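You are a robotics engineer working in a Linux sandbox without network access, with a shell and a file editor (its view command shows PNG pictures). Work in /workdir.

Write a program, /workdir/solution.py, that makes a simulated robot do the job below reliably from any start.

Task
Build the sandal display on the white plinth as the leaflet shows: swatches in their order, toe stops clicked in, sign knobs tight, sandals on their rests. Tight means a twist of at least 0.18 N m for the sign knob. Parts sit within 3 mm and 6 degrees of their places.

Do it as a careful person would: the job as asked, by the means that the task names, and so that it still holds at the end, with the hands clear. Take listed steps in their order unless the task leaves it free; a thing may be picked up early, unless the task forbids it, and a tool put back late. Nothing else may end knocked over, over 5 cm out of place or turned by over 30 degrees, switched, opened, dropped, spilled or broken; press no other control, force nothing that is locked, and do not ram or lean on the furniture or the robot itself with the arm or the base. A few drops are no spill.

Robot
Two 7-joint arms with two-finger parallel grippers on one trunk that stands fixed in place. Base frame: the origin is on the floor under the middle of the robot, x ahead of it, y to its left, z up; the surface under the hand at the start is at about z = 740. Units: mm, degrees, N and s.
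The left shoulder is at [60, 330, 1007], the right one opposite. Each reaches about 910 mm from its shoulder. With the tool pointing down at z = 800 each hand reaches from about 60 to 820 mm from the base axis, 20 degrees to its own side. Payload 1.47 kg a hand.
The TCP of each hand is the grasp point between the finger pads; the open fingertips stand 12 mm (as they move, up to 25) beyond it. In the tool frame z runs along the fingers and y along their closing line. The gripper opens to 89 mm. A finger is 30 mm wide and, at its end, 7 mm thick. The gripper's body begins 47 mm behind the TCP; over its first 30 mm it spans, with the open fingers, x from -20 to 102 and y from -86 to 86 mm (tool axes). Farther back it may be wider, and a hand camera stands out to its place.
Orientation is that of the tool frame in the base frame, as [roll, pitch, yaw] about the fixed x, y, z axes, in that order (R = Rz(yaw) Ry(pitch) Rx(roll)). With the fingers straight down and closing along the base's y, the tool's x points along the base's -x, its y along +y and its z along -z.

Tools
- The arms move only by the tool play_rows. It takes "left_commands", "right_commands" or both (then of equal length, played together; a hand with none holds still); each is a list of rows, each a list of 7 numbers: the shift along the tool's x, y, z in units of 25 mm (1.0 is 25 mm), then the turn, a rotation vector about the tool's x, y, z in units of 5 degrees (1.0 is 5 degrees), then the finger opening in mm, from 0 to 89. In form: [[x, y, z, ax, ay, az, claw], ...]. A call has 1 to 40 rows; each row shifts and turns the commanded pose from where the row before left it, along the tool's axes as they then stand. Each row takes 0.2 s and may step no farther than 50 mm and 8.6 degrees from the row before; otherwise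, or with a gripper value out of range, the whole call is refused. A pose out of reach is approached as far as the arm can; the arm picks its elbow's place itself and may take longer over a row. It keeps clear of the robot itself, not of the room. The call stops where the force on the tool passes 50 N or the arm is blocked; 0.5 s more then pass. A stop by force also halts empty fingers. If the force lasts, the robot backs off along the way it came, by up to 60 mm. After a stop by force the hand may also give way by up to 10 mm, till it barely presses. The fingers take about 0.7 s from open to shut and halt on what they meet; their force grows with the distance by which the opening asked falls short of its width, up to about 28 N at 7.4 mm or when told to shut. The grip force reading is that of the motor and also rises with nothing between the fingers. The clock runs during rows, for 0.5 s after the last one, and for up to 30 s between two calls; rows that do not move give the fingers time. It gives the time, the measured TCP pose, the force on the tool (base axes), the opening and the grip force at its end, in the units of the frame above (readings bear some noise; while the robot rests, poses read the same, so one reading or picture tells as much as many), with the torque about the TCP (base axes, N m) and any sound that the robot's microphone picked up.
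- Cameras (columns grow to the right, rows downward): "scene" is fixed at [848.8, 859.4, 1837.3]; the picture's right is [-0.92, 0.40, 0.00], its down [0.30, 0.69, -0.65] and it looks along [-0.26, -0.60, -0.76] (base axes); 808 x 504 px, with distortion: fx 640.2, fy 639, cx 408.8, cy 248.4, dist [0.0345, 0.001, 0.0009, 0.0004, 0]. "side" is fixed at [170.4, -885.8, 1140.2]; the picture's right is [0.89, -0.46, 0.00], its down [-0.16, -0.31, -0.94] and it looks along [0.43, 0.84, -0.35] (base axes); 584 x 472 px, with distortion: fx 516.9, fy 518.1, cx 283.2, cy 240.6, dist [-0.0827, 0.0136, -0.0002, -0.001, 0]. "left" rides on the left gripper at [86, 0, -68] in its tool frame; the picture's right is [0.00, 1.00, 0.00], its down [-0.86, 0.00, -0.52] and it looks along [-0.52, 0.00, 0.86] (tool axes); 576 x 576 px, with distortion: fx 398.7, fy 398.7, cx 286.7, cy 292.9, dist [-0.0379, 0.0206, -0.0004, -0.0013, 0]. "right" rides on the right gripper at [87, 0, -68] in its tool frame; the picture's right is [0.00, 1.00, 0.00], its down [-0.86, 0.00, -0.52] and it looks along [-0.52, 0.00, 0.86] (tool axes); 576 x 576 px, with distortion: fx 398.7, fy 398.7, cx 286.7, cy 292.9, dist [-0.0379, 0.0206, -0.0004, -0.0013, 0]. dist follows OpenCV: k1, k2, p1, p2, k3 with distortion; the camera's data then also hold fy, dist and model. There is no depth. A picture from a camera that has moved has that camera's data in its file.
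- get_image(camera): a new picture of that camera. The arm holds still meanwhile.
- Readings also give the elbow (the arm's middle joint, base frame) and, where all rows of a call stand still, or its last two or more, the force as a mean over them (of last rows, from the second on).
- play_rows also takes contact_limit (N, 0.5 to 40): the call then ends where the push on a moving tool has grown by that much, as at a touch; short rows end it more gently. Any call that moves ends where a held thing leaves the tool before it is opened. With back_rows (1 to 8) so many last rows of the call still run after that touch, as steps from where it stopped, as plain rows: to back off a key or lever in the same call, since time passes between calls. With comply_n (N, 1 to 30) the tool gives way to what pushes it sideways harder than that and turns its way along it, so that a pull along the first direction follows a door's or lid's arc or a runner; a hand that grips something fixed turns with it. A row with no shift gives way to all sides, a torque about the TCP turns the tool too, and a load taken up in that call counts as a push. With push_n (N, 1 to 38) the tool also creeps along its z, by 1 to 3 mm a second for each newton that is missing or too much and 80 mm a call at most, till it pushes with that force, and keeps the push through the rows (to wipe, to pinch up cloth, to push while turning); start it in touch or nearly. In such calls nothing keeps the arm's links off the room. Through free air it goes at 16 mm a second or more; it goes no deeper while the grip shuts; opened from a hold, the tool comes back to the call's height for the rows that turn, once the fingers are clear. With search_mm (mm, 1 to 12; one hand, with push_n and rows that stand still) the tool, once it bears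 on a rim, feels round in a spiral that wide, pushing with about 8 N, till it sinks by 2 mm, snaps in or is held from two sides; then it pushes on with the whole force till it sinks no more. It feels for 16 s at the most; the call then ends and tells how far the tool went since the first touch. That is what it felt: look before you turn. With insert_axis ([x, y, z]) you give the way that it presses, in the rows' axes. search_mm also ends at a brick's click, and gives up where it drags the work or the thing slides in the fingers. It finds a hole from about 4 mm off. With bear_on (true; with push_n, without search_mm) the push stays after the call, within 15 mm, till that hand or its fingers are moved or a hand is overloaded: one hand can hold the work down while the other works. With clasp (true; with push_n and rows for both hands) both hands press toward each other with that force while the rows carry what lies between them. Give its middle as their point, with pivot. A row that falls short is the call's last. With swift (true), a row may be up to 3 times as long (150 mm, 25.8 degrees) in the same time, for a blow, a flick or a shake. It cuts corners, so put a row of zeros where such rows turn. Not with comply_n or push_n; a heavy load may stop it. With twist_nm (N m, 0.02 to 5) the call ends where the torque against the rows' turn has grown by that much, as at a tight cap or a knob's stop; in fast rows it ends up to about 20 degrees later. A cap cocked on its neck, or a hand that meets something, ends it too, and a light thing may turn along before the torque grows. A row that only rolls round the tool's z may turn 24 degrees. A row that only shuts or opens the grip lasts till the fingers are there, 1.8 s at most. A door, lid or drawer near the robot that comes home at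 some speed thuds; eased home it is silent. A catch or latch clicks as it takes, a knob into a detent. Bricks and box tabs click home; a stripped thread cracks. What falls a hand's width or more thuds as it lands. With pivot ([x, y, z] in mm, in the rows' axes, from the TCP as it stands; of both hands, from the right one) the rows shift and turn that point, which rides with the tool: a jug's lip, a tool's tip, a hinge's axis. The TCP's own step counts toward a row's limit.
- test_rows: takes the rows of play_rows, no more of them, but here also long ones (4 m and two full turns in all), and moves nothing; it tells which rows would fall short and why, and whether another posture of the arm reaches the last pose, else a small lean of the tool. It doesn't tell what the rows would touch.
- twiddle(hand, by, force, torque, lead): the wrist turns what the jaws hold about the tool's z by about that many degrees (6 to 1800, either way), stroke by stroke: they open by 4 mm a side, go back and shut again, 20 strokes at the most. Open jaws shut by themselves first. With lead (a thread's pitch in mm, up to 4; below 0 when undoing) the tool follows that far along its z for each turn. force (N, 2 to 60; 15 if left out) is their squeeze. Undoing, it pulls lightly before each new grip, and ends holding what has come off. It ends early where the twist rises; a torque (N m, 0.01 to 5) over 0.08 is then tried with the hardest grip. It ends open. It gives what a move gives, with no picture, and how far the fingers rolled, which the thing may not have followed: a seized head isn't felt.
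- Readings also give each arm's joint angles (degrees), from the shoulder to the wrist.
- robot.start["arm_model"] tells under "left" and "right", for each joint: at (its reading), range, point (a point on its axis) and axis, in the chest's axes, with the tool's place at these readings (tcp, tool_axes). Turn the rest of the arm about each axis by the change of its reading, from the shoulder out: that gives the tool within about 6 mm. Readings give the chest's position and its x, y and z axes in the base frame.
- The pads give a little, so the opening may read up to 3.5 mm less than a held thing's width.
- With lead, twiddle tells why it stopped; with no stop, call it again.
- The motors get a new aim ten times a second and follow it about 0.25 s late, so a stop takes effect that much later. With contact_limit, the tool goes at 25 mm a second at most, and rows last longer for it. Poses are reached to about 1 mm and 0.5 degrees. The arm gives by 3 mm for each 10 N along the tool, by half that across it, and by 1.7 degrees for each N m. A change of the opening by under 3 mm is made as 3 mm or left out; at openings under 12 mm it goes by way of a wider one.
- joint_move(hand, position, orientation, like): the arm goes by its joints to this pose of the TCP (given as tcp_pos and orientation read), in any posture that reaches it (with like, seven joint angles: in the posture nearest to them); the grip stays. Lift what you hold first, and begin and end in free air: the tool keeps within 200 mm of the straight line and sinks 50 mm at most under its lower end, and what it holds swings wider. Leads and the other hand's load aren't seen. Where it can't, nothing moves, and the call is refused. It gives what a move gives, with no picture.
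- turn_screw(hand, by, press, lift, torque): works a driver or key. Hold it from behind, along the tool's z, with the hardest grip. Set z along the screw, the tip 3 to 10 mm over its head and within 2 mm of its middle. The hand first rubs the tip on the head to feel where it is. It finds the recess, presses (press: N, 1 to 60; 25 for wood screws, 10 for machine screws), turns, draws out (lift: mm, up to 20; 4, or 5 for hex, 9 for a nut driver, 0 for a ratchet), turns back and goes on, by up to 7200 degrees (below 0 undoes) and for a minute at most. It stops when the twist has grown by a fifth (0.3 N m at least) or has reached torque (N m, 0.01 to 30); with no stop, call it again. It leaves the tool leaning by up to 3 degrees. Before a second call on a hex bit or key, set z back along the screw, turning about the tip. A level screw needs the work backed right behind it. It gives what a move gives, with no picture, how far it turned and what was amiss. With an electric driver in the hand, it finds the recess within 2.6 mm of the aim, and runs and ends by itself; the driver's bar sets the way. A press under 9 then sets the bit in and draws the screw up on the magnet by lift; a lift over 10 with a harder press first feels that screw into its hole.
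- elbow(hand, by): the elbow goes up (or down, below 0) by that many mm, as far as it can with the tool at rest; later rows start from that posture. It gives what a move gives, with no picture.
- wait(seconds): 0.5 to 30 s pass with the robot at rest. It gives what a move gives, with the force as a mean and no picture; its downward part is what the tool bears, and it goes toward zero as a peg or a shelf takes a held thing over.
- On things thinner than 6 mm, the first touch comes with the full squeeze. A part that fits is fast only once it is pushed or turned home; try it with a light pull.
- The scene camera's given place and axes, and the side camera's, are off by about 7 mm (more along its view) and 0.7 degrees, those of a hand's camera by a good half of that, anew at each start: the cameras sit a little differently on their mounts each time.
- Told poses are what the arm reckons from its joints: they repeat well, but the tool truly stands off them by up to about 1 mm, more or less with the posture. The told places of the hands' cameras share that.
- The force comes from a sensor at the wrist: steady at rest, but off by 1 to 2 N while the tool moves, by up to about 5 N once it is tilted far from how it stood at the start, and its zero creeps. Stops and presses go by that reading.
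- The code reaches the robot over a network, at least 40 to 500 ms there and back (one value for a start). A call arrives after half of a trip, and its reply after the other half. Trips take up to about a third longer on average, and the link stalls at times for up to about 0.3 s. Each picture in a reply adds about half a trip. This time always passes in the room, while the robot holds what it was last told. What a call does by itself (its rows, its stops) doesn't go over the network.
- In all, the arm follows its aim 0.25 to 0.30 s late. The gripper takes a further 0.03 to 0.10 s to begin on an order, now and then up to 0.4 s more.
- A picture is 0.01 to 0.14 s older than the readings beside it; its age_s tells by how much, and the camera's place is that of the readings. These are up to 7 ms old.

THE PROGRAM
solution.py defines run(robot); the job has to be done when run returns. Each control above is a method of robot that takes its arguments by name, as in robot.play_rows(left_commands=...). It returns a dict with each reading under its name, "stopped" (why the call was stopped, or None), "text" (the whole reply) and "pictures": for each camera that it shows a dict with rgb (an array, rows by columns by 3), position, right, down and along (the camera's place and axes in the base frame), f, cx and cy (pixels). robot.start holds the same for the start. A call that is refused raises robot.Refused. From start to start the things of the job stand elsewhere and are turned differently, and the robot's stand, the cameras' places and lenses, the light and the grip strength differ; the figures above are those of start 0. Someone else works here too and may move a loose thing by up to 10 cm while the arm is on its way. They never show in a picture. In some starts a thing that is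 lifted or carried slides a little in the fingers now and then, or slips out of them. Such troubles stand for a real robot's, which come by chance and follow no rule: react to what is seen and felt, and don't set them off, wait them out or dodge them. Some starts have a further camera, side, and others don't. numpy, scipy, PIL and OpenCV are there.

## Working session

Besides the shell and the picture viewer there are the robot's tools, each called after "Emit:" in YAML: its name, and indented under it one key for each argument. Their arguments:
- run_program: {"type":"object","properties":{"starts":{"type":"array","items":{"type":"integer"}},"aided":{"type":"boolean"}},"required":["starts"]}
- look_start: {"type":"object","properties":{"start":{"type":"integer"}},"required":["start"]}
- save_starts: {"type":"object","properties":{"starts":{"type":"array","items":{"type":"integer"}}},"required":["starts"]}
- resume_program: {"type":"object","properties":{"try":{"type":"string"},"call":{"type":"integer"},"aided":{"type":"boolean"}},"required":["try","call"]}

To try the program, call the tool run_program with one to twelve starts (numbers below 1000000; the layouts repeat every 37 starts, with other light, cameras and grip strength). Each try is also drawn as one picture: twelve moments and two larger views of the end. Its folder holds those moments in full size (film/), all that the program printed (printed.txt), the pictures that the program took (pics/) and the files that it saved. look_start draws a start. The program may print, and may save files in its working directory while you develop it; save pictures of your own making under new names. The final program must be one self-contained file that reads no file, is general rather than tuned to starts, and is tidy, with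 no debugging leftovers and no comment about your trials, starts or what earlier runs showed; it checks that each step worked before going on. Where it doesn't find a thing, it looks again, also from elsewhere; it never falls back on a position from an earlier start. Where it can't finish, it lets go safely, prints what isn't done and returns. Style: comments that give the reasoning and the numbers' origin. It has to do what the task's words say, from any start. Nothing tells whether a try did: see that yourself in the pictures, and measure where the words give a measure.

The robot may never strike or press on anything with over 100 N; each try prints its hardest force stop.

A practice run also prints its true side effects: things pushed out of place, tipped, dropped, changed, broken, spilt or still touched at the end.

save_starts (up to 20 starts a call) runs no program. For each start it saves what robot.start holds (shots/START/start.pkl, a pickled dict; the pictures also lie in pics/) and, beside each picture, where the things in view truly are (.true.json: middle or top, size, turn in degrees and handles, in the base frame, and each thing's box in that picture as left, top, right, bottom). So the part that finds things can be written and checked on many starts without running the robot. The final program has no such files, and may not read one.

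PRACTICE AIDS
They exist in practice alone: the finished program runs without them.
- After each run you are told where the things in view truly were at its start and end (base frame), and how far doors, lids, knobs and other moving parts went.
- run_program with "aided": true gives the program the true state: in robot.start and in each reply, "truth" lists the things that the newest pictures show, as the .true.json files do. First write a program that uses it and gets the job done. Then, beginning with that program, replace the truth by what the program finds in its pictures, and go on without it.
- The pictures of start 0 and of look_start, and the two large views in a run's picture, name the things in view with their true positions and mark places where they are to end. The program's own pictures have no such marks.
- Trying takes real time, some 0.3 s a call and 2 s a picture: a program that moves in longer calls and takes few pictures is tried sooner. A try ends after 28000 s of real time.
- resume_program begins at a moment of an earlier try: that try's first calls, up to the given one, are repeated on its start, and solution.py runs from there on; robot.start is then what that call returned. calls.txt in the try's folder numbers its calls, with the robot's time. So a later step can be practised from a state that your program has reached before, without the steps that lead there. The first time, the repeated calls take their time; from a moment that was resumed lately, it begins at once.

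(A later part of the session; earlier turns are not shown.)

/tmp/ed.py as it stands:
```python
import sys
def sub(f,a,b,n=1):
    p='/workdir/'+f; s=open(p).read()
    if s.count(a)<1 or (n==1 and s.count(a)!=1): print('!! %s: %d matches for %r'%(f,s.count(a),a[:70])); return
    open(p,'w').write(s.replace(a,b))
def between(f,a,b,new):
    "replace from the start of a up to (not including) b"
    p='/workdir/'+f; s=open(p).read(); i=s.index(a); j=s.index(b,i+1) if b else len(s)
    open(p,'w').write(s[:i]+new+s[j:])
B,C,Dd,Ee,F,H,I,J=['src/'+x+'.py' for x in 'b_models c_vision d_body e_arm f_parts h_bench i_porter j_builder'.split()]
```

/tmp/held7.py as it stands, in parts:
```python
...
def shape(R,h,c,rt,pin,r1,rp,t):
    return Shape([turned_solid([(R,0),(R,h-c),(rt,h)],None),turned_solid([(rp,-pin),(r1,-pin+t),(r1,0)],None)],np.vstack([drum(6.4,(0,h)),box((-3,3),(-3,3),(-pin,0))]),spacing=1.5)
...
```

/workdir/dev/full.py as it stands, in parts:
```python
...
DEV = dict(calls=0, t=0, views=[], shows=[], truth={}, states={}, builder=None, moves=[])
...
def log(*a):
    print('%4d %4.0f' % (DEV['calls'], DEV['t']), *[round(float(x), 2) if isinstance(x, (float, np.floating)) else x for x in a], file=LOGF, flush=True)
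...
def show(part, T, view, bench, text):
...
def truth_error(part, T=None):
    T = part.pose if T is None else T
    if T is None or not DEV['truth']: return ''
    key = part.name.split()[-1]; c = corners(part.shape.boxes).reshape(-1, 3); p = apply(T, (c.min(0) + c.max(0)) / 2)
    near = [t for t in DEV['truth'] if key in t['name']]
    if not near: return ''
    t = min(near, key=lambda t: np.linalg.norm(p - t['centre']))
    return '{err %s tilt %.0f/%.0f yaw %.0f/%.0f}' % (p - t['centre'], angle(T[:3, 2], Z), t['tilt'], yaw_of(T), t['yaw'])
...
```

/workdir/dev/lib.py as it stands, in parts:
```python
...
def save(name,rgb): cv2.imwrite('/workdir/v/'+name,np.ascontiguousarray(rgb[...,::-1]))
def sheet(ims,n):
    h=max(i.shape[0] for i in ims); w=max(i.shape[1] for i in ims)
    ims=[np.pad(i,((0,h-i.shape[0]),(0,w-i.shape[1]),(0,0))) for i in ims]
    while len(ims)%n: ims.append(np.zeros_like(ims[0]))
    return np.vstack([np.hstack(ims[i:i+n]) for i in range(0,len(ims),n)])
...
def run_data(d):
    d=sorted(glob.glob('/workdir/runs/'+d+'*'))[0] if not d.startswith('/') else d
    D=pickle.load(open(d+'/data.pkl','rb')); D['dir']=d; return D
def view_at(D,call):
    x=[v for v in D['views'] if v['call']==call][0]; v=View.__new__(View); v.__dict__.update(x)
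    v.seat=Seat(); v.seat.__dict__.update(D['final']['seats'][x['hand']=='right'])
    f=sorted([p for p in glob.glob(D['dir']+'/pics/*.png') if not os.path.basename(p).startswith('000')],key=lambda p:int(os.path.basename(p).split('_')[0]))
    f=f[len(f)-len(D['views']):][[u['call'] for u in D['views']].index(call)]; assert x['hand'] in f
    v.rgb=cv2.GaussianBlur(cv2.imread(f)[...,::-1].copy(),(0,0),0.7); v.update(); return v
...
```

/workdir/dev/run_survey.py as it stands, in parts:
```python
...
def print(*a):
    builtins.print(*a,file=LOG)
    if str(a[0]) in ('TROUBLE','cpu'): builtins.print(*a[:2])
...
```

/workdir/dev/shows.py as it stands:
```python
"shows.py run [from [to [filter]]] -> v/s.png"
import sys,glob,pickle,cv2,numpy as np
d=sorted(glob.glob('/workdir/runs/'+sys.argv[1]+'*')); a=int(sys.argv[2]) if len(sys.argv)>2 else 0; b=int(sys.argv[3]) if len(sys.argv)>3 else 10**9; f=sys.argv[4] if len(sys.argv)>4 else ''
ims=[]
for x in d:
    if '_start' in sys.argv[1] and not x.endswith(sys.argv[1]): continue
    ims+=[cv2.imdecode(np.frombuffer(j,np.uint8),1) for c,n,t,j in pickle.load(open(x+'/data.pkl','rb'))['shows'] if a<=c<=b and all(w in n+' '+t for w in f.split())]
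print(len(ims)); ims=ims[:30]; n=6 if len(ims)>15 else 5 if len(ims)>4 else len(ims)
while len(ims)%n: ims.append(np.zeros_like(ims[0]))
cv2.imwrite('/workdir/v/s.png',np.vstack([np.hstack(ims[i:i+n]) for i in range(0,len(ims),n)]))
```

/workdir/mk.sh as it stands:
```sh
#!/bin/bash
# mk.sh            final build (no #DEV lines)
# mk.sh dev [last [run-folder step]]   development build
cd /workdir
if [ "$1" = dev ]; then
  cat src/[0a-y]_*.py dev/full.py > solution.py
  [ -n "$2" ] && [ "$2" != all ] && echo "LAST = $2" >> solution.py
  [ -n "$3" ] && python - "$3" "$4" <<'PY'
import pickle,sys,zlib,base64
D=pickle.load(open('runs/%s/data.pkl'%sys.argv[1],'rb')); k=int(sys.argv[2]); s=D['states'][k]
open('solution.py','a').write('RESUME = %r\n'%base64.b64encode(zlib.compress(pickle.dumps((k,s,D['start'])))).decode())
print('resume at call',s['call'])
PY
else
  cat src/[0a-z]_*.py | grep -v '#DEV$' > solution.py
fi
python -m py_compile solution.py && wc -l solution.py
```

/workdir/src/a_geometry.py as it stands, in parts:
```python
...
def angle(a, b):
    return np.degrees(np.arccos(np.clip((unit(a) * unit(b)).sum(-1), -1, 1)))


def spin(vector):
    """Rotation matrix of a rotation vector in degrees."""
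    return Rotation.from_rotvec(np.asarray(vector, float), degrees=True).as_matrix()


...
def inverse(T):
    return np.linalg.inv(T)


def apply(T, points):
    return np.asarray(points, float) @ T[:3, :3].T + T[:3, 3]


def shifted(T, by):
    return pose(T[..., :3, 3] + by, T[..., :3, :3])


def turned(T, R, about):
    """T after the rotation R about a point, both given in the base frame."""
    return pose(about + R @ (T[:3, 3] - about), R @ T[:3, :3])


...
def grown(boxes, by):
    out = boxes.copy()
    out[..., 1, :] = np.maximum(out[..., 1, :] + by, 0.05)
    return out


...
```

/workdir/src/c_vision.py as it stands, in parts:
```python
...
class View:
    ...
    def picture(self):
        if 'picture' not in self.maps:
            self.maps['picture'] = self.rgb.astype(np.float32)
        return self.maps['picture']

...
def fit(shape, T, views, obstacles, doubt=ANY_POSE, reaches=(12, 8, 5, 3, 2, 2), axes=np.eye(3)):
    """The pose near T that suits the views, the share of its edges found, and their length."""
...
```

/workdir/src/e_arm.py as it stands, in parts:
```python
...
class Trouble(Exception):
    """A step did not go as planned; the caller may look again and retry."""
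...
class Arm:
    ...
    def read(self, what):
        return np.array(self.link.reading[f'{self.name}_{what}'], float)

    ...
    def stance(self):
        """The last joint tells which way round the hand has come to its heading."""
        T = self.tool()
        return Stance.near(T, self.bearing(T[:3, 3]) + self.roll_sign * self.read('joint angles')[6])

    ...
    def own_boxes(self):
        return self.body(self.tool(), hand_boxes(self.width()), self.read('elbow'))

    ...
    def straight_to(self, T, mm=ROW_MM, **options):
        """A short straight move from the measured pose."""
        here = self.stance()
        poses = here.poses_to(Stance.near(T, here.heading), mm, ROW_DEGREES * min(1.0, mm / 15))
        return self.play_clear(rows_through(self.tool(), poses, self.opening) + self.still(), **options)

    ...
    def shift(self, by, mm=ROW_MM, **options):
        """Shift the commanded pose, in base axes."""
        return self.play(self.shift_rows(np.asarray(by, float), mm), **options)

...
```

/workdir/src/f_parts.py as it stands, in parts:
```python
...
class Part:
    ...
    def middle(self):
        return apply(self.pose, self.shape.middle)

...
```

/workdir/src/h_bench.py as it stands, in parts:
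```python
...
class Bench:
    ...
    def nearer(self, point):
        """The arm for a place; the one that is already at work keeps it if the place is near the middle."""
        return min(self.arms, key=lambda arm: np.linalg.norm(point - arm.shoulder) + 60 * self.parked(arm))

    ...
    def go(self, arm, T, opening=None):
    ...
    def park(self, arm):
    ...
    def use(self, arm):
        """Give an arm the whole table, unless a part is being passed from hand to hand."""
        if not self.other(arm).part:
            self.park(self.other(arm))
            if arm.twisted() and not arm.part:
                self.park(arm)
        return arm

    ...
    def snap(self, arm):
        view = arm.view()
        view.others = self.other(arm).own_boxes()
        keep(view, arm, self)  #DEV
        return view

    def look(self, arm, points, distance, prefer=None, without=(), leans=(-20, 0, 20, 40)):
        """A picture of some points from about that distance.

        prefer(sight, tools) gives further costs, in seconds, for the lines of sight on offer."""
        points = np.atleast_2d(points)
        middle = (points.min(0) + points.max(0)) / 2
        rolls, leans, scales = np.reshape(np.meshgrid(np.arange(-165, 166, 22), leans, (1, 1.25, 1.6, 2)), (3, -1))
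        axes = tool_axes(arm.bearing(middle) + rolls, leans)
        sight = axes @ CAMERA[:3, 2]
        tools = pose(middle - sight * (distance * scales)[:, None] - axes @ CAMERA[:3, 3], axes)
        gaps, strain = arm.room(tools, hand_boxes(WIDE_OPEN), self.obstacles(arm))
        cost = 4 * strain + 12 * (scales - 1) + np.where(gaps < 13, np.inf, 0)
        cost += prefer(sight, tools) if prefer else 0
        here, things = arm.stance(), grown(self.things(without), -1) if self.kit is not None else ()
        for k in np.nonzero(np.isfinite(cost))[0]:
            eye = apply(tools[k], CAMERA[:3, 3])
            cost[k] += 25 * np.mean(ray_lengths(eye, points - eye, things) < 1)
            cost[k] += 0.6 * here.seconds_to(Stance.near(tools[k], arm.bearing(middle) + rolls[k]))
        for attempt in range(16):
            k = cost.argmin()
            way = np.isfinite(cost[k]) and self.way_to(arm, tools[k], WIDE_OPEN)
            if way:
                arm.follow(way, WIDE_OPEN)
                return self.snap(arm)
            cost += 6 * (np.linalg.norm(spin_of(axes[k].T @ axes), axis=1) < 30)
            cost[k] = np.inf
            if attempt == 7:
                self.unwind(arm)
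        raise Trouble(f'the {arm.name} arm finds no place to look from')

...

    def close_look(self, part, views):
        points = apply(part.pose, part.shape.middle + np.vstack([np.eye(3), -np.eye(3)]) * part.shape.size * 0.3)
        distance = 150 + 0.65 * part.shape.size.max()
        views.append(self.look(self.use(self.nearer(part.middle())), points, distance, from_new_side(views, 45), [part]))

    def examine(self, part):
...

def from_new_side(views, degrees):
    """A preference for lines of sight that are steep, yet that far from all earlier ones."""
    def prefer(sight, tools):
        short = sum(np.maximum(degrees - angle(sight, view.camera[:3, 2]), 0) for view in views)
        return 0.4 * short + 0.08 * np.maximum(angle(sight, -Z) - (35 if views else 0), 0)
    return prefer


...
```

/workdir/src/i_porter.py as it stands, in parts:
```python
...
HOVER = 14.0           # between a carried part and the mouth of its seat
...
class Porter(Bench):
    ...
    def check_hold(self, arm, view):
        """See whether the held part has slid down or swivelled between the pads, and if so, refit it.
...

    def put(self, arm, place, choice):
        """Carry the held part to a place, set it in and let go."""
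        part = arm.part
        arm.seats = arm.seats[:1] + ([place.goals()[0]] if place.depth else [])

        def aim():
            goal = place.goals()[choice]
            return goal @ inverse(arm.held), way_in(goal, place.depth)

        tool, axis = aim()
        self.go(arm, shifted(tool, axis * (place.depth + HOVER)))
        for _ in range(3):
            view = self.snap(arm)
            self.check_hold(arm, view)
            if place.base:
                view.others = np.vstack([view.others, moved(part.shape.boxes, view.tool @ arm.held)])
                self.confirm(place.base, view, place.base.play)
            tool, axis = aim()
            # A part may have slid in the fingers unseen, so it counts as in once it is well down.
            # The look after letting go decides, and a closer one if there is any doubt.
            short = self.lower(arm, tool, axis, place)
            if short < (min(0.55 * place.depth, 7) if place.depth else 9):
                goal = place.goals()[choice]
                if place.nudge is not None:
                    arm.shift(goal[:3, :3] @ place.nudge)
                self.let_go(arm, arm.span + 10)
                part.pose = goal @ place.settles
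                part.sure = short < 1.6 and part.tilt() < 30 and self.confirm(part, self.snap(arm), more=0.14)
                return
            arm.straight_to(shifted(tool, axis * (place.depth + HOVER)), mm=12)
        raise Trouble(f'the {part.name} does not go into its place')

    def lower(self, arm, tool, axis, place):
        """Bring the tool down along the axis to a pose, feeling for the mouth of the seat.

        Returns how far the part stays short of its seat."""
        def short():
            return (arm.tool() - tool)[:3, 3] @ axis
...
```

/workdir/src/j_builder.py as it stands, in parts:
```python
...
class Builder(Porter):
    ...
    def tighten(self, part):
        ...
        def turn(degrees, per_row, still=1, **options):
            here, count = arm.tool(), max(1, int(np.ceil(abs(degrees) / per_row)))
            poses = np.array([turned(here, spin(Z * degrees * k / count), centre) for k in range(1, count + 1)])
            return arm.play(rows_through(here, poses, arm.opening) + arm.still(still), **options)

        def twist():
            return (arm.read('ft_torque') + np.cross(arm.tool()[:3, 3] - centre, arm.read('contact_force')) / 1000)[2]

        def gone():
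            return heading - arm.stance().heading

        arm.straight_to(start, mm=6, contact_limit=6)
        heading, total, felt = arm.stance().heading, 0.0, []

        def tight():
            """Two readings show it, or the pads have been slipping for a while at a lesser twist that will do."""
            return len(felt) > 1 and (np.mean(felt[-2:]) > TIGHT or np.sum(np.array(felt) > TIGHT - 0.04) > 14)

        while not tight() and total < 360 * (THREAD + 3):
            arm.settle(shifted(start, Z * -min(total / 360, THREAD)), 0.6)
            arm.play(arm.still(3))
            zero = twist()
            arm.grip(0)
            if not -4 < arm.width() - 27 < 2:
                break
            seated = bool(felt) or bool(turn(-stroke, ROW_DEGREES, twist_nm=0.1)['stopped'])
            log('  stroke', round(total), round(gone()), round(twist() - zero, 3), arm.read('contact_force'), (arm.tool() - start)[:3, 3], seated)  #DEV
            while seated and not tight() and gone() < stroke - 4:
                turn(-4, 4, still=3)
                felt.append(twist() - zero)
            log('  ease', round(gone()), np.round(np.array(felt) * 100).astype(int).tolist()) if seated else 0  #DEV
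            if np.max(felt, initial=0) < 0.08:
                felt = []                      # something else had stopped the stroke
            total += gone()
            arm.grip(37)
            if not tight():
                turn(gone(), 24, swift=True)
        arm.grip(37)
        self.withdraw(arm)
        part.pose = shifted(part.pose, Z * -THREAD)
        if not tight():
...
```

```bash
cd /workdir; cat > /tmp/e6.py <<'EOF'
exec(open('/tmp/ed.py').read())
sub(J,'''        heading, total, felt = arm.stance().heading, 0.0, []
''','''        heading, total, felt, drifts = arm.stance().heading, 0.0, [], []
''')
sub(J,'''            while seated and not tight() and gone() < stroke - 4:
                turn(-4, 4, still=3)
                felt.append(twist() - zero)
''','''            if not seated:                     # the reading drifts as a leaning hand circles
                drifts.append((twist() - zero) / stroke)
            while seated and not tight() and gone() < stroke - 4:
                turn(-4, 4, still=3)
                felt.append(twist() - zero - np.median(drifts or [0]) * gone())
''')
sub(J,'''            if np.max(felt, initial=0) < 0.08:
''','''            if np.sum(felt[-3:]) < 3 * 0.06 and np.max(felt, initial=0) < 0.15:
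''')
EOF
python /tmp/e6.py; awk '/===== 15/,/===== 16/' runs/032_start272/log.txt | cut -c1-200 | head -80; awk '/===== 14/,/===== 15/' runs/032_start272/log.txt | cut -c1-200 | head -70
```

```text
 815 1305 ===== 15 right sign pole
 818 1310     > elbow  ['left hand out of reach, approached as far as the arm can: row 1']
 820 1310     test_rows: left : row 4, 5, 6, 7, 8 (row 4: joint 6, 7 at its end (1 is at the shoulder); short by 7.0 mm and 19.0 degrees; another posture 
 821 1310     test_rows: left : row 1 (row 1: the arm is stretched; short by 37.0 mm and 8.0 degrees; another posture of the arm reaches the last pose)
 822 1310     test_rows: left : row 2, 3 (row 2: joint 6 at its end (1 is at the shoulder); short by 16.0 mm and 11.0 degrees; another posture of the arm 
 823 1310     test_rows: left : row 2, 3 (row 2: the arm is stretched; short by 11.0 mm and 7.0 degrees; another posture of the arm reaches the last pose)
 826 1312 plinth 0.77 [ 0.2 -0.7 -0. ] 0.0
 826 1312 miss right sign pole 299.2 -13.7 0.0 {err [-0.6  0.2  0.5] tilt 0/0 yaw -0/90}
 828 1318 untwist left [  76.  -18. -104.   88.  163.  -88.  -98.] 40.0
 834 1326 plan right sign pole right 7.6 grip 12 [-12.7   0.  132. ] 30 open 28.0 headings -2 -14 way True
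 837 1331 confirm right sign pole 0.55 215.58 [ 1.1 -1.4 -0. ] [-0.5 -0.4 -0.1]
 842 1338 gripped right sign pole 12.0 12 {err [-0.2 -0.4  0.5] tilt 1/0 yaw -0/90}
 846 1343 in hand right sign pole 0.6 0.56 250 sunk 9.2 -0.9 {err [-0.2  0.8  0. ] tilt 0/0 yaw 0/90} {err [-0.   0.6 -9.1] tilt 1/0 yaw 0/90}
 851 1349   touch 21.4 of 27 [ 0.2 -0.2 21.4] [-0.2 -0.9 -1. ]
 852 1351   seated 0.1 [ 0.3 -0.3  0.1] [-1.3 -1.1  2.7]
 855 1354 confirm right sign pole 0.61 222.4 [ 1.2 -1.6 -0. ] [-0.3 -0.5 -0.3]
 855 1354 miss right sign pole 1.1 -0.0 0.7 {err [-0.7 -0.9  0.2] tilt 1/0 yaw -0/90}
 855 1354 ===== 16 sign
 675 1015 ===== 14 left sign pole
 682 1023 plinth 0.72 [ 0.4 -0.2  0. ] -0.05
 682 1023 miss left sign pole 299.2 -14.2 0.0 {err [-0.2  0.2 -0.2] tilt 0/0 yaw -0/90}
 683 1023 plan left sign pole left 4.9 grip 12 [-12.7   0.  132. ] 30 open 28.0 headings -15 8 way True
 688 1034 confirm left sign pole 0.58 221.0 [0.1 1.1 0. ] [0.4 0.1 0.2]
 691 1039 gripped left sign pole 12.0 12 {err [ 0.   0.6 -0.2] tilt 0/0 yaw 0/90}
 695 1044 in hand left sign pole 0.29 0.33 346 sunk -2.2 1.1 {err [ 0.3 -3.8 19.9] tilt 0/7 yaw 0/92} {err [ 0.3 -4.2 22.1] tilt 1/7 yaw 0/92}
 700 1050   touch 26.6 of 27 [ 0.6  1.2 26.6] [ 0.2  2.6 -0.8]
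 705 1055   touch 26.0 of 27 [ 2.7  1.3 26. ] [-0.2  3.1 -1. ]
 710 1061   touch 21.4 of 27 [ 0.7  1.8 21.4] [0.1 4.1 1.8]
 712 1080     > play_rows  ['the left tool went since the first touch: [0.3, 0.3, -0.2]']
 712 1080   seated 20.8 [ 1.   1.8 20.8] [-0.5  2.1  8. ]
 714 1081 in hand left sign pole 0.2 0.35 417 sunk -3.0 2.5 {err [ 1.  -4.6 20.8] tilt 1/8 yaw -1/92} {err [ 0.9 -5.1 23.8] tilt 2/8 yaw -1/92}
 719 1087   touch 28.0 of 27 [ 0.5  0.2 28. ] [-0.2  3.6 -0.7]
 723 1092   touch 25.3 of 27 [ 2.2  0.8 25.3] [-0.4  4.  -0.9]
 728 1097   touch 21.7 of 27 [-0.2  1.7 21.7] [0.6 3.  0. ]
 730 1116     > play_rows  ['the left tool went since the first touch: [0.8, 0.0, -0.2]']
 730 1116   seated 21.2 [ 1.1  1.2 21.2] [-0.4  2.1  8.5]
 732 1117 in hand left sign pole 0.2 0.3 267 sunk -2.6 -1.6 {err [ 1. -4. 20.] tilt 1/8 yaw -1/93} {err [ 1.  -4.3 22.6] tilt 2/8 yaw -1/93}
 736 1122   touch 22.2 of 27 [-0.6  0.2 22.2] [-0.2  3.4  1.1]
 738 1141     > play_rows  ['the left tool went since the first touch: [0.1, -0.6, -0.4]']
 738 1141   seated 20.9 [ 0.2 -0.5 20.9] [0.9 2.2 7.4]
 739 1142 TROUBLE the left sign pole does not go into its place
 743 1146 in hand left sign pole 0.27 0.26 337 sunk -4.6 -0.3 {err [ 3.6 -3.8 20.2] tilt 1/10 yaw -0/93} {err [ 3.5 -4.1 24.9] tilt 1/10 yaw -0/93}
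 748 1152   touch 16.8 of 18.0 [ 0.9  2.5 16.8] [-0.1  0.1 -0.2]
 749 1154   give 13.7 [ 2.1  2.6 13.7]
 751 1172     > play_rows  ['the left tool went since the first touch: [-0.8, -0.7, -0.5]']
 751 1172   seated 12.7 [ 1.3  2.2 12.7] [2.4 1.  7.2]
 753 1174 in hand left sign pole 0.18 0.3 268 sunk 7.5 -3.0 {err [-0.1 -0.2 -7.3] tilt 1/13 yaw 0/90} {err [  0.1   0.1 -14.7] tilt 4/13 yaw 0/90}
 755 1177   touch 12.5 of 18.0 [-0.7 -0.4 12.5] [-0.1  0.5  0.7]
 757 1195     > play_rows  ['the left tool went since the first touch: [-0.9, -0.5, -1.0]']
 757 1195   seated 11.4 [-0.4 -0.4 11.4] [1.2 0.8 6.6]
 759 1196 in hand left sign pole 0.15 0.2 291 sunk -1.2 3.2 {err [ 0.4  0.2 -7.6] tilt 1/16 yaw -0/90} {err [ 0.4  0.1 -6.4] tilt 2/16 yaw -0/90}
 764 1202   touch 12.2 of 18.0 [-0.3  0.4 12.2] [-0.1  0.2 -0.4]
 766 1221     > play_rows  ['the left tool went since the first touch: [0.0, -0.2, -1.5]']
 766 1221   seated 9.3 [0.6 0.8 9.3] [0.3 0.5 7.1]
 767 1222 could not put back
 779 1236 search left sign pole [(0.25, array([ 20., 249.,   3.])), (0.23, array([-38., 257.,   4.])), (0.21, array([ 37., 249.,   8.])), (0.21, array([140., 324.,  -9.]))]
 792 1263 search left sign pole [(0.46, array([138., 430.,  42.])), (0.33, array([147., 346.,   2.])), (0.27, array([-36., 258.,  -2.])), (0.27, array([ -5., 257.,   2.]))]
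 798 1282 examine left sign pole [('left sign pole', 0.4, 73)]
 798 1282 doubles [-43. -66.]
 798 1282 located left sign pole (array([137.6, 431. ,  41.5]), 73.1, 28.0, '{err [-0.6  1.1 -1.3] tilt 73/73 yaw 28/0}')
 798 1282 miss left sign pole 318.9 -61.3 73.9 {err [-0.6  1.1 -1.3] tilt 73/73 yaw 28/0}
 799 1282 plan left sign pole left 14.5 grip 12 [-24.    0.  129.3] 78 open 28.0 headings 11 -16 way True
 802 1287 confirm left sign pole 0.56 861.77 [-0.  -0.2  0.3] [-0.2  0.2 -0.1]
 805 1292 gripped left sign pole 12.3 12 {err [-0.5  0.9 -1.3] tilt 73/73 yaw 28/0}
 809 1297 in hand left sign pole 0.59 0.61 779 sunk 0.6 -0.2 {err [-0.   0.2  1.3] tilt 0/1 yaw 0/-1} {err [-0.1  0.1  0.7] tilt 1/1 yaw 0/-1}
 811 1300   touch 20.8 of 27 [ 0.1 -0.1 20.8] [ 0.4  0.8 -0.3]
 812 1302   seated 1.5 [ 0.3 -0.5  1.5] [0.9 0.6 0.4]
 815 1305 confirm left sign pole 0.56 791.01 [-0.2 -1.   0.2] [ 0.   0.2 -0.2]
 815 1305 miss left sign pole 1.1 0.1 0.3 {err [-0.7  0.1  0.2] tilt 0/0 yaw -0/-1}
 815 1305 ===== 15 right sign pole
```

```bash
cd /workdir; cat > /tmp/e7.py <<'EOF'
exec(open('/tmp/ed.py').read())
sub(H,'''        here, things = arm.stance(), grown(self.things(without), -1) if self.kit is not None else ()
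        for k in np.nonzero(np.isfinite(cost))[0]:
''','''        here, things = arm.stance(), self.other(arm).own_boxes()
        if self.kit is not None:
            things = np.vstack([things, grown(self.things(without), -1)])
        for k in np.nonzero(np.isfinite(cost))[0]:
''')
sub(H,'''    def close_look(self, part, views):
        points = apply(part.pose, part.shape.middle + np.vstack([np.eye(3), -np.eye(3)]) * part.shape.size * 0.3)
        distance = 150 + 0.65 * part.shape.size.max()
        views.append(self.look(self.use(self.nearer(part.middle())), points, distance, from_new_side(views, 45), [part]))
''','''    def close_look(self, part, views):
        arm = self.use(self.nearer(part.middle()))
        views.append(self.look(arm, *framing(part.shape, part.pose), from_new_side(views, 45), [part]))
''')
sub(H,'''def from_new_side(views, degrees):
    """A preference for lines of sight that are steep, yet that far from all earlier ones."""
    def prefer(sight, tools):
        short = sum(np.maximum(degrees - angle(sight, view.camera[:3, 2]), 0) for view in views)
        return 0.4 * short + 0.08 * np.maximum(angle(sight, -Z) - (35 if views else 0), 0)
    return prefer
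''','''def framing(shape, T):
    """Points spread over a part, and the distance from which it fits well into a picture."""
    return apply(T, shape.middle + np.vstack([np.eye(3), -np.eye(3)]) * shape.size * 0.3), 150 + 0.65 * shape.size.max()


def from_new_side(views, degrees, steep=True):
    """A preference for lines of sight that are steep (or flat), yet that far from all earlier ones."""
    def prefer(sight, tools):
        short = sum(np.maximum(degrees - angle(sight, view.camera[:3, 2]), 0) for view in views)
        slant = angle(sight, -Z)
        return 0.4 * short + (0.08 * np.maximum(slant - (35 if views else 0), 0) if steep else 0.25 * np.abs(slant - 60))
    return prefer
''')
sub(I,'''    def put(self, arm, place, choice):
''','''    def inspect_hold(self, arm):
        """A long part may sit askew in a way that its own hand's camera does not show; the other hand looks."""
        part, other, views = arm.part, self.other(arm), []
        before, tool = arm.tool() @ arm.held, arm.tool()
        with contextlib.suppress(Trouble):
            for _ in range(2):
                views.append(self.look(other, *framing(part.shape, before), from_new_side(views, 50, steep=False),
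                                       leans=(-35, -20, -5, 60, 75)))
        self.park(other)
        if len(views) == 2:
            things, pads = self.things(), apply(tool, Z * 12)
            starts = [shifted(turned(before, spin(tool[:3, 1] * swivel), pads), -Z * sunk)
                      for sunk in (0, 10, 20) for swivel in (0, 10, -10)]
            T, share, _ = max((fit(part.shape, T, views, things, (5, 5, 8, 6, 6, 3), (20, 12, 8, 5, 3, 2, 2)) for T in starts),
                              key=lambda result: result[1])
            firm_share = fit(part.shape, before, views, things, (0.7, 0.7, 0.7, 0.3, 0.3, 0.3), (4, 3, 2, 2))[1]
            log('inspect', part.name, round(firm_share, 2), round(share, 2), truth_error(part, before), truth_error(part, T))  #DEV
            for view in views: show(part, T, view, self, 'inspect %.2f' % share)  #DEV
            if share > max(part.proof, firm_share + 0.05):
                arm.held = inverse(tool) @ T

    def put(self, arm, place, choice):
''')
sub(I,'''            arm.straight_to(shifted(tool, axis * (place.depth + HOVER)), mm=12)
        raise Trouble(f'the {part.name} does not go into its place')
''','''            arm.straight_to(shifted(tool, axis * (place.depth + HOVER)), mm=12)
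            if attempt == 0 and part.shape.size.max() > 60:
                arm.shift(axis * 25, mm=12)
                self.inspect_hold(arm)
                tool, axis = aim()
                self.go(arm, shifted(tool, axis * (place.depth + HOVER)))
        raise Trouble(f'the {part.name} does not go into its place')
''')
sub(I,'''        for _ in range(3):
            view = self.snap(arm)
            self.check_hold(arm, view)
''','''        for attempt in range(3):
            view = self.snap(arm)
            self.check_hold(arm, view)
''')
EOF
python /tmp/e7.py; ./mk.sh dev 15 032_start272 14; grep -n "" runs/032_start272/calls.txt | sed -n 675,697p | cut -c1-150
```

```text
resume at call 675
2985 solution.py
675:675 1014.8 s get_image
676:676 1014.9 s test_rows
677:677 1016.3 s play_rows
678:678 1016.4 s get_image
679:679 1016.5 s test_rows
680:680 1020.0 s play_rows
681:681 1023.4 s play_rows
682:682 1023.4 s get_image
683:683 1025.3 s test_rows
684:684 1025.4 s test_rows
685:685 1029.6 s play_rows
686:686 1032.8 s play_rows
687:687 1034.4 s play_rows
688:688 1034.5 s get_image
689:689 1035.5 s play_rows
690:690 1038.1 s play_rows
691:691 1039.3 s play_rows
692:692 1040.5 s play_rows
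693:693 1040.6 s test_rows
694:694 1043.6 s play_rows
695:695 1043.7 s get_image
696:696 1044.9 s play_rows
697:697 1046.0 s play_rows
```

```bash
cd /workdir; cat > /tmp/e8.py <<'EOF'
exec(open('/tmp/ed.py').read())
between(I,'''        part, other, views = arm.part, self.other(arm), []
''','''            starts = [shifted(turned(before''','''        part, other, tool, views = arm.part, self.other(arm), arm.tool(), []
        part.pose = before = tool @ arm.held
        with contextlib.suppress(Trouble):
            for _ in range(2):
                views.append(self.look(other, *framing(part.shape, before), from_new_side(views, 50, steep=False), [part],
                                       leans=(-35, -20, -5, 60, 75)))
        self.park(other)
        part.pose = None
        if len(views) == 2:
            things, pads = self.things(), apply(tool, Z * 12)
''')
EOF
python /tmp/e8.py; ./mk.sh dev 15 032_start272 14
```

```text
resume at call 675
2986 solution.py
```

Emit:
resume_program:
  try: "032_start272"
  call: 675
  aided: true

```text
start 272: the program ran to its end; ended at 1323 s after 248 calls; force stops 0; side effects: none; picture: runs/033_start272/film.png
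truly, at the start (base frame, mm): yellow leather swatch middle [706.0, -378.0, 753.0], turned 178.0 degrees; black leather swatch middle [761.0, -240.0, 761.0], turned -174.0 degrees; green leather swatch middle [797.0, -184.0, 756.0], turned 173.0 degrees; red leather swatch middle [819.0, -347.0, 753.0], turned -92.0 degrees; blue leather swatch middle [718.0, -95.0, 761.0], turned 114.0 degrees; ticket holder middle [443.0, -296.0, 762.0], turned 29.0 degrees; display ticket middle [453.0, 502.0, 773.0], turned -90.0 degrees; short post middle [615.0, 505.0, 787.0], turned 90.0 degrees; shoe rest middle [564.0, 420.0, 781.0], turned -180.0 degrees; sign pole middle [670.0, 505.0, 853.0], turned 90.0 degrees; chalk two-strap sandal middle [565.0, 315.0, 774.0], turned -180.0 degrees; long post middle [615.0, -315.0, 802.0], turned 90.0 degrees; shoe rest middle [564.0, -230.0, 781.0], turned -180.0 degrees; sign pole middle [670.0, -315.0, 853.0], turned 90.0 degrees; chalk two-strap sandal middle [565.0, -125.0, 774.0], turned -180.0 degrees; display sign middle [753.0, 400.0, 777.0], turned -90.0 degrees
truly, at the end (base frame, mm): yellow leather swatch middle [471.0, 218.0, 769.0], turned -161.0 degrees; black leather swatch middle [516.0, 218.0, 769.0], turned -166.0 degrees; green leather swatch middle [562.0, 218.0, 769.0], turned -96.0 degrees; red leather swatch middle [608.0, 218.0, 769.0], turned 155.0 degrees; blue leather swatch middle [654.0, 218.0, 769.0], turned 122.0 degrees; ticket holder middle [463.0, -19.0, 770.0], turned 90.0 degrees; display ticket middle [464.0, -19.0, 793.0], turned -90.0 degrees; short post middle [594.0, 145.0, 802.0], turned 90.0 degrees; shoe rest middle [572.0, 145.0, 839.0], turned 180.0 degrees; sign pole middle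 [760.0, 209.0, 797.0], turned 97.0 degrees; chalk two-strap sandal middle [566.0, 315.0, 774.0], turned 180.0 degrees; long post middle [594.0, 45.0, 817.0], turned 90.0 degrees; shoe rest middle [571.0, 45.0, 869.0], turned 180.0 degrees; sign pole middle [670.0, -315.0, 853.0], turned 90.0 degrees; chalk two-strap sandal middle [566.0, -126.0, 774.0], turned 180.0 degrees; display sign middle [753.0, 400.0, 777.0], turned -90.0 degrees
FAILED at 14 left sign pole: Trouble('no grip brings the left sign pole to its place') cpu 30 t 1323 calls 923
```

```bash
cd /workdir; cut -c1-230 runs/033_start272/log.txt | head -120
```

```text
 675    0 ===== 14 left sign pole
 682 1024 plinth 0.71 [ 0.4 -0.2  0. ] -0.04
 682 1024 miss left sign pole 299.2 -14.2 0.0 {err [-0.2  0.2 -0.2] tilt 0/0 yaw -0/90}
 683 1024 plan left sign pole left 4.9 grip 12 [-12.7   0.  132. ] 30 open 28.0 headings -15 8 way True
 688 1036 confirm left sign pole 0.68 213.63 [ 1.2 -1.3  0.1] [-0.2 -0.2 -0.2]
 692 1042 gripped left sign pole 12.0 12 {err [ 0.7 -0.7 -0.1] tilt 0/0 yaw -0/90}
 696 1046 in hand left sign pole 0.27 0.27 343 sunk 1.0 -0.2 {err [ 1.2 -3.4 19.3] tilt 0/7 yaw 0/92} {err [ 1.3 -3.7 18.3] tilt 1/7 yaw 0/92}
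 701 1052   touch 24.8 of 27 [ 0.3  1.1 24.8] [ 0.   3.  -0.6]
 706 1058   touch 26.1 of 27 [ 1.7  1.1 26.1] [ 0.2  3.4 -0.7]
 711 1064   touch 21.1 of 27 [-0.3  2.3 21.1] [0.3 3.7 0.9]
 713 1082     > play_rows  ['the left tool went since the first touch: [0.8, -0.1, -0.2]']
 713 1082   seated 19.9 [ 1.   1.4 19.9] [-0.9  2.   8.2]
 723 1096 inspect left sign pole 0.35 0.54 {err [ 0.9 -3.5 20.1] tilt 1/6 yaw -1/92} {err [ 1.4 -0.3  7.4] tilt 3/6 yaw -7/92}
 726 1098 in hand left sign pole 0.28 0.37 318 sunk 5.1 0.5 {err [2.  0.4 6.9] tilt 0/4 yaw 0/100} {err [2.1 0.6 1.8] tilt 1/4 yaw 0/100}
 731 1103   touch 33.7 of 27 [ 1.1 -0.5 33.7] [0.2 0.2 0.4]
 736 1108   touch 33.4 of 27 [ 2.8 -1.  33.4] [-0.2  0.6  0.8]
 741 1114   touch 33.1 of 27 [ 2.4  0.8 33.1] [0.1 0.6 0.5]
 746 1119   touch 32.6 of 27 [-0.1  0.  32.6] [0.  0.8 1. ]
 751 1124   touch 32.6 of 27 [-2.  -0.9 32.6] [0.6 0.8 1.7]
 756 1129   touch 32.4 of 27 [ 1.7 -1.3 32.4] [-0.2  0.8  1.4]
 761 1134   touch 32.1 of 27 [ 2.4 -0.2 32.1] [0.6 0.7 1.4]
 766 1140   touch 32.0 of 27 [ 1.9  2.  32. ] [0.4 1.1 1.2]
 771 1145   touch 31.9 of 27 [ 1.6  2.7 31.9] [0.  0.5 1.6]
 776 1150   touch 32.0 of 27 [-1.3  2.7 32. ] [0.  1.2 1.3]
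 781 1155   touch 31.8 of 27 [-1.8  1.1 31.8] [0.4 0.5 1.7]
 786 1160   touch 31.8 of 27 [-3.1 -0.5 31.8] [0.5 0.8 1.6]
 791 1165   touch 30.3 of 27 [-2.4 -2.8 30.3] [ 0.3  0.4 -0.3]
 796 1171   touch 20.5 of 27 [-0.5 -2.7 20.5] [-0.2  0.5  0.2]
 797 1173   seated 5.0 [-0.2 -3.1  5. ] [0.4 0.6 0.1]
 806 1184 examine left sign pole [('left sign pole', 0.18, 1)]
 810 1192 examine left sign pole [('left sign pole', 0.17, 2)]
 820 1208 search left sign pole [(0.14, array([140., 117., 103.]))]
 832 1228 search left sign pole [(0.44, array([166., 116.,  33.])), (0.4, array([148., 267.,  -8.])), (0.39, array([ 96., 104.,  32.])), (0.38, array([149., 338.,  -8.]))]
 840 1248 examine left sign pole [('left sign pole', 0.42, 89)]
 840 1248 doubles [ -60. -200.]
 840 1248 located left sign pole (array([165.9, 115.4,  31.4]), 89.9, -80.4, '{err [-0.4 -0.5 -1.1] tilt 90/90 yaw -80/99}')
 840 1248 miss left sign pole 76.2 -71.1 89.9 {err [-0.4 -0.5 -1.1] tilt 90/90 yaw -80/99}
 840 1248 meeting offers 6
 841 1248 plan left sign pole left 24.9 grip 12 [-24.    0.   45.3] 78 open 28.0 headings 2 30 way True
 841 1248   no onward False
 842 1248 plan left sign pole left 26.0 grip 12 [-24.    0.   45.3] 78 open 28.0 headings 2 -72 way True
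 842 1248   no onward False
 843 1248 plan left sign pole left 27.6 grip 12 [-24.    0.   45.3] 78 open 28.0 headings 2 -138 way True
 843 1248   no onward False
 844 1248 plan left sign pole left 30.3 grip 12 [24.   0.  45.3] 78 open 28.0 headings -178 -68 way True
 847 1254 confirm left sign pole 0.51 801.87 [ 1.9 -0.3 -0.2] [ 0.2 -0.1  0.5]
 852 1261 gripped left sign pole 12.3 12 {err [ 1.3  0.1 -1. ] tilt 90/90 yaw 101/99}
 857 1270 in hand left sign pole 0.59 0.65 296 sunk 0.0 -1.9 {err [-2.1  3.7  0.8] tilt 70/71 yaw 16/-118} {err [-2.2  3.6  0.9] tilt 70/71 yaw 14/-118}
 858 1270 plan left sign pole right 23.9 grip 12 [ 23.    0.  120.7] 65 open 28.0 headings -85 136 way True
 859 1270     test_rows: right : row 15, 16, 17, 18, 19, 20, 21, 22, 23 (row 15: the arm would meet the other arm; short by 10.0 mm and 6.0 degrees; anoth
 859 1270   no onward True
 860 1270 plan left sign pole right 24.1 grip 12 [-23.    0.  120.7] 65 open 28.0 headings 95 -44 way True
 861 1270     test_rows: right : row 18, 19, 20, 21, 22, 23, 24 (row 18: the arm would meet the other arm; short by 34.0 mm and 9.0 degrees; another postu
 861 1270   no onward True
 862 1270 plan left sign pole right 30.5 grip 12 [ 25.4   0.  120.7] 65 open 28.0 headings -85 135 way True
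 863 1270     test_rows: right : row 15, 16, 17, 18, 19, 20, 21, 22, 23 (row 15: the arm would meet the other arm; short by 9.0 mm and 5.0 degrees; anothe
 863 1270   no onward True
 864 1270 plan left sign pole right 30.8 grip 12 [-25.4   0.  120.7] 65 open 28.0 headings 95 -45 way True
 865 1270     test_rows: right : row 18, 19, 20, 21, 22, 23, 24 (row 18: the arm would meet the other arm; short by 34.0 mm and 9.0 degrees; another postu
 865 1270   no onward True
 866 1270 plan left sign pole right 36.9 grip 12 [ 20.    0.  120.7] 65 open 28.0 headings -85 137 way True
 867 1270     test_rows: right : row 15, 16, 17, 18, 19, 20, 21, 22, 23 (row 15: the arm would meet the other arm; short by 14.0 mm and 8.0 degrees; anoth
 867 1270   no onward True
 868 1270 plan left sign pole right 37.0 grip 12 [-20.    0.  120.7] 65 open 28.0 headings 95 -43 way True
 869 1270     test_rows: right : row 19, 20, 21, 22, 23, 24, 25, 26 (row 19: the arm would meet the other arm; short by 25.0 mm and 11.0 degrees; another 
 869 1270   no onward True
 870 1270 plan left sign pole right 43.6 grip 12 [-20.8   0.  124.6] 55 open 28.0 headings 87 -27 way True
 871 1270     test_rows: right : row 19, 20, 21, 22, 23, 24, 25 (row 19: the arm would meet the other arm; short by 41.0 mm and 15.0 degrees; another post
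 871 1270   no onward True
 872 1270 plan left sign pole right 43.7 grip 12 [ 26.    0.  120.7] 65 open 28.0 headings -85 135 way True
 873 1270     test_rows: right : row 15, 16, 17, 18, 19, 20, 21, 22, 23 (row 15: the arm would meet the other arm; short by 9.0 mm and 5.0 degrees; anothe
 873 1270   no onward True
 876 1273 plan left sign pole right 49.8 grip 12 [-23.8   0.  124.6] 55 open 28.0 headings 87 -28 way True
 877 1273     test_rows: right : row 16, 17, 18, 19, 20, 21, 22 (row 16: the arm would meet the other arm; short by 44.0 mm and 16.0 degrees; another post
 877 1273   no onward True
 878 1273 plan left sign pole right 49.8 grip 12 [ 17.    0.  120.7] 65 open 28.0 headings -85 137 way True
 879 1273     test_rows: right : row 11, 12, 13, 14, 15, 16, 17, 18, 19 (row 11: the arm would meet the other arm; short by 13.0 mm and 7.0 degrees; anoth
 879 1273   no onward True
 880 1273 plan left sign pole right 55.9 grip 12 [-26.    0.  120.7] 65 open 28.0 headings 95 -45 way True
 881 1273     test_rows: right : row 15, 16, 17, 18, 19, 20, 21 (row 15: the arm would meet the other arm; short by 33.0 mm and 8.0 degrees; another postu
 881 1273   no onward True
 882 1273 plan left sign pole right 56.6 grip 12 [ 20.8   0.  124.6] 55 open 28.0 headings -93 153 way True
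 883 1273     test_rows: right : row 12, 13, 14, 15, 16, 17, 18, 19, 20 (row 12: the arm would meet the other arm; short by 18.0 mm and 10.0 degrees; anot
 883 1273   no onward True
 884 1273 plan left sign pole right 61.9 grip 12 [-17.    0.  120.7] 65 open 28.0 headings 95 -43 way True
 885 1273     test_rows: right : row 16, 17, 18, 19, 20, 21, 22, 23 (row 16: the arm would meet the other arm; short by 23.0 mm and 10.0 degrees; another 
 885 1273   no onward True
 886 1273 plan left sign pole right 62.8 grip 12 [ 23.8   0.  124.6] 55 open 28.0 headings -93 152 way True
 887 1273     test_rows: right : row 12, 13, 14, 15, 16, 17, 18, 19, 20 (row 12: the arm would meet the other arm; short by 17.0 mm and 10.0 degrees; anot
 887 1273   no onward True
 888 1273 plan left sign pole right 68.6 grip 12 [-25.4   0.  124.6] 55 open 28.0 headings 87 -29 way True
 889 1273     test_rows: right : row 16, 17, 18, 19, 20, 21, 22 (row 16: the arm would meet the other arm; short by 45.0 mm and 17.0 degrees; another post
 889 1273   no onward True
 890 1273 plan left sign pole right 69.5 grip 12 [ 25.4   0.  124.6] 55 open 28.0 headings -93 151 way True
 891 1273     test_rows: right : row 12, 13, 14, 15, 16, 17, 18, 19, 20 (row 12: the arm would meet the other arm; short by 16.0 mm and 9.0 degrees; anoth
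 891 1273   no onward True
 891 1273 TROUBLE the other hand cannot take the left sign pole over
 899 1287 in hand left sign pole 0.46 0.61 324 sunk -0.4 -3.7 {err [2.7 0.1 0.7] tilt 90/91 yaw 101/99} {err [2.8 0.4 1.1] tilt 86/91 yaw 126/99}
 901 1290   touch 2.0 of 0 [ 0.9 -0.2  2. ] [0.2 0.7 0.6]
 901 1290   seated 2.0 [ 0.9 -0.2  2. ] [0.2 0.7 0.6]
 911 1305 examine left sign pole [('left sign pole', 0.42, 90)]
 911 1305 doubles [  -7. -149.]
 911 1305 located left sign pole (array([165.6, 113.7,  30.5]), 90.6, 92.6, '{err [ 0.3 -0.2 -2. ] tilt 91/90 yaw 93/97}')
 911 1305 miss left sign pole 77.0 -72.0 90.6 {err [ 0.3 -0.2 -2. ] tilt 91/90 yaw 93/97}
 911 1305 meeting offers 0
 911 1305 TROUBLE no grip brings the left sign pole to its place
 917 1313 plinth 0.72 [ 0.8 -0.5  0. ] -0.05
 917 1313 miss left sign pole 77.0 -72.0 90.6 {err [ 0.3 -0.2 -2. ] tilt 91/90 yaw 93/97}
 917 1313 meeting offers 0
 917 1313 TROUBLE no grip brings the left sign pole to its place
 917 1313 miss left sign pole 77.0 -72.0 90.6 {err [ 0.3 -0.2 -2. ] tilt 91/90 yaw 93/97}
 917 1313 meeting offers 0
 917 1313 TROUBLE no grip brings the left sign pole to its place
 923 1323 plinth 0.72 [ 0.9 -0.6  0. ] -0.1
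 923 1323 miss left sign pole 77.0 -72.0 90.6 {err [ 0.3 -0.2 -2. ] tilt 91/90 yaw 93/97}
 923 1323 meeting offers 0
 923 1323 TROUBLE no grip brings the left sign pole to its place
 923 1323 miss left sign pole 77.0 -72.0 90.6 {err [ 0.3 -0.2 -2. ] tilt 91/90 yaw 93/97}
 923 1323 meeting offers 0
 923 1323 TROUBLE no grip brings the left sign pole to its place
```

```bash
cd /workdir; python dev/shows.py 033_start272 690 730; cat > /tmp/t9.py <<'EOF'
exec(open('/workdir/dev/lib.py').read())
D=run_data('033_start272'); print([v['call'] for v in D['views']])
V=[view_at(D,v['call']) for v in D['views'] if 713<v['call']<724]+[view_at(D,696)]
save('a.png',sheet([((v.rgb/255.)**0.7*255).astype(np.uint8) for v in V],3))
for v in V: print([t for t in v.truth if 'pole' in t['name']])
EOF
python /tmp/t9.py
```

```text
4
[678, 682, 688, 696, 718, 721, 726, 802, 806, 810, 813, 816, 820, 823, 828, 832, 835, 840, 847, 857, 899, 907, 911, 914, 917, 920, 923]
[{'name': 'sign pole', 'centre': [730.0, 217.0, 905.0], 'size': [12.0, 12.0, 205.0], 'yaw': 92.0, 'tilt': 6, 'foot_top_z': [803.0, 1008.0]}, {'name': 'sign pole', 'centre': [670.0, -315.0, 853.0], 'size': [12.0, 12.0, 205.0], 'yaw': 90.0, 'tilt': 0, 'foot_top_z': [751.0, 956.0]}]
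[{'name': 'sign pole', 'centre': [730.0, 217.0, 905.0], 'size': [12.0, 12.0, 205.0], 'yaw': 92.0, 'tilt': 6, 'foot_top_z': [803.0, 1008.0]}, {'name': 'sign pole', 'centre': [670.0, -315.0, 853.0], 'size': [12.0, 12.0, 205.0], 'yaw': 90.0, 'tilt': 0, 'foot_top_z': [751.0, 956.0]}]
[{'name': 'sign pole', 'centre': [734.0, 218.0, 889.0], 'size': [12.0, 12.0, 205.0], 'yaw': 92.0, 'tilt': 7, 'foot_top_z': [787.0, 992.0]}, {'name': 'sign pole', 'centre': [670.0, -315.0, 853.0], 'size': [12.0, 12.0, 205.0], 'yaw': 90.0, 'tilt': 0, 'foot_top_z': [751.0, 956.0]}]
```

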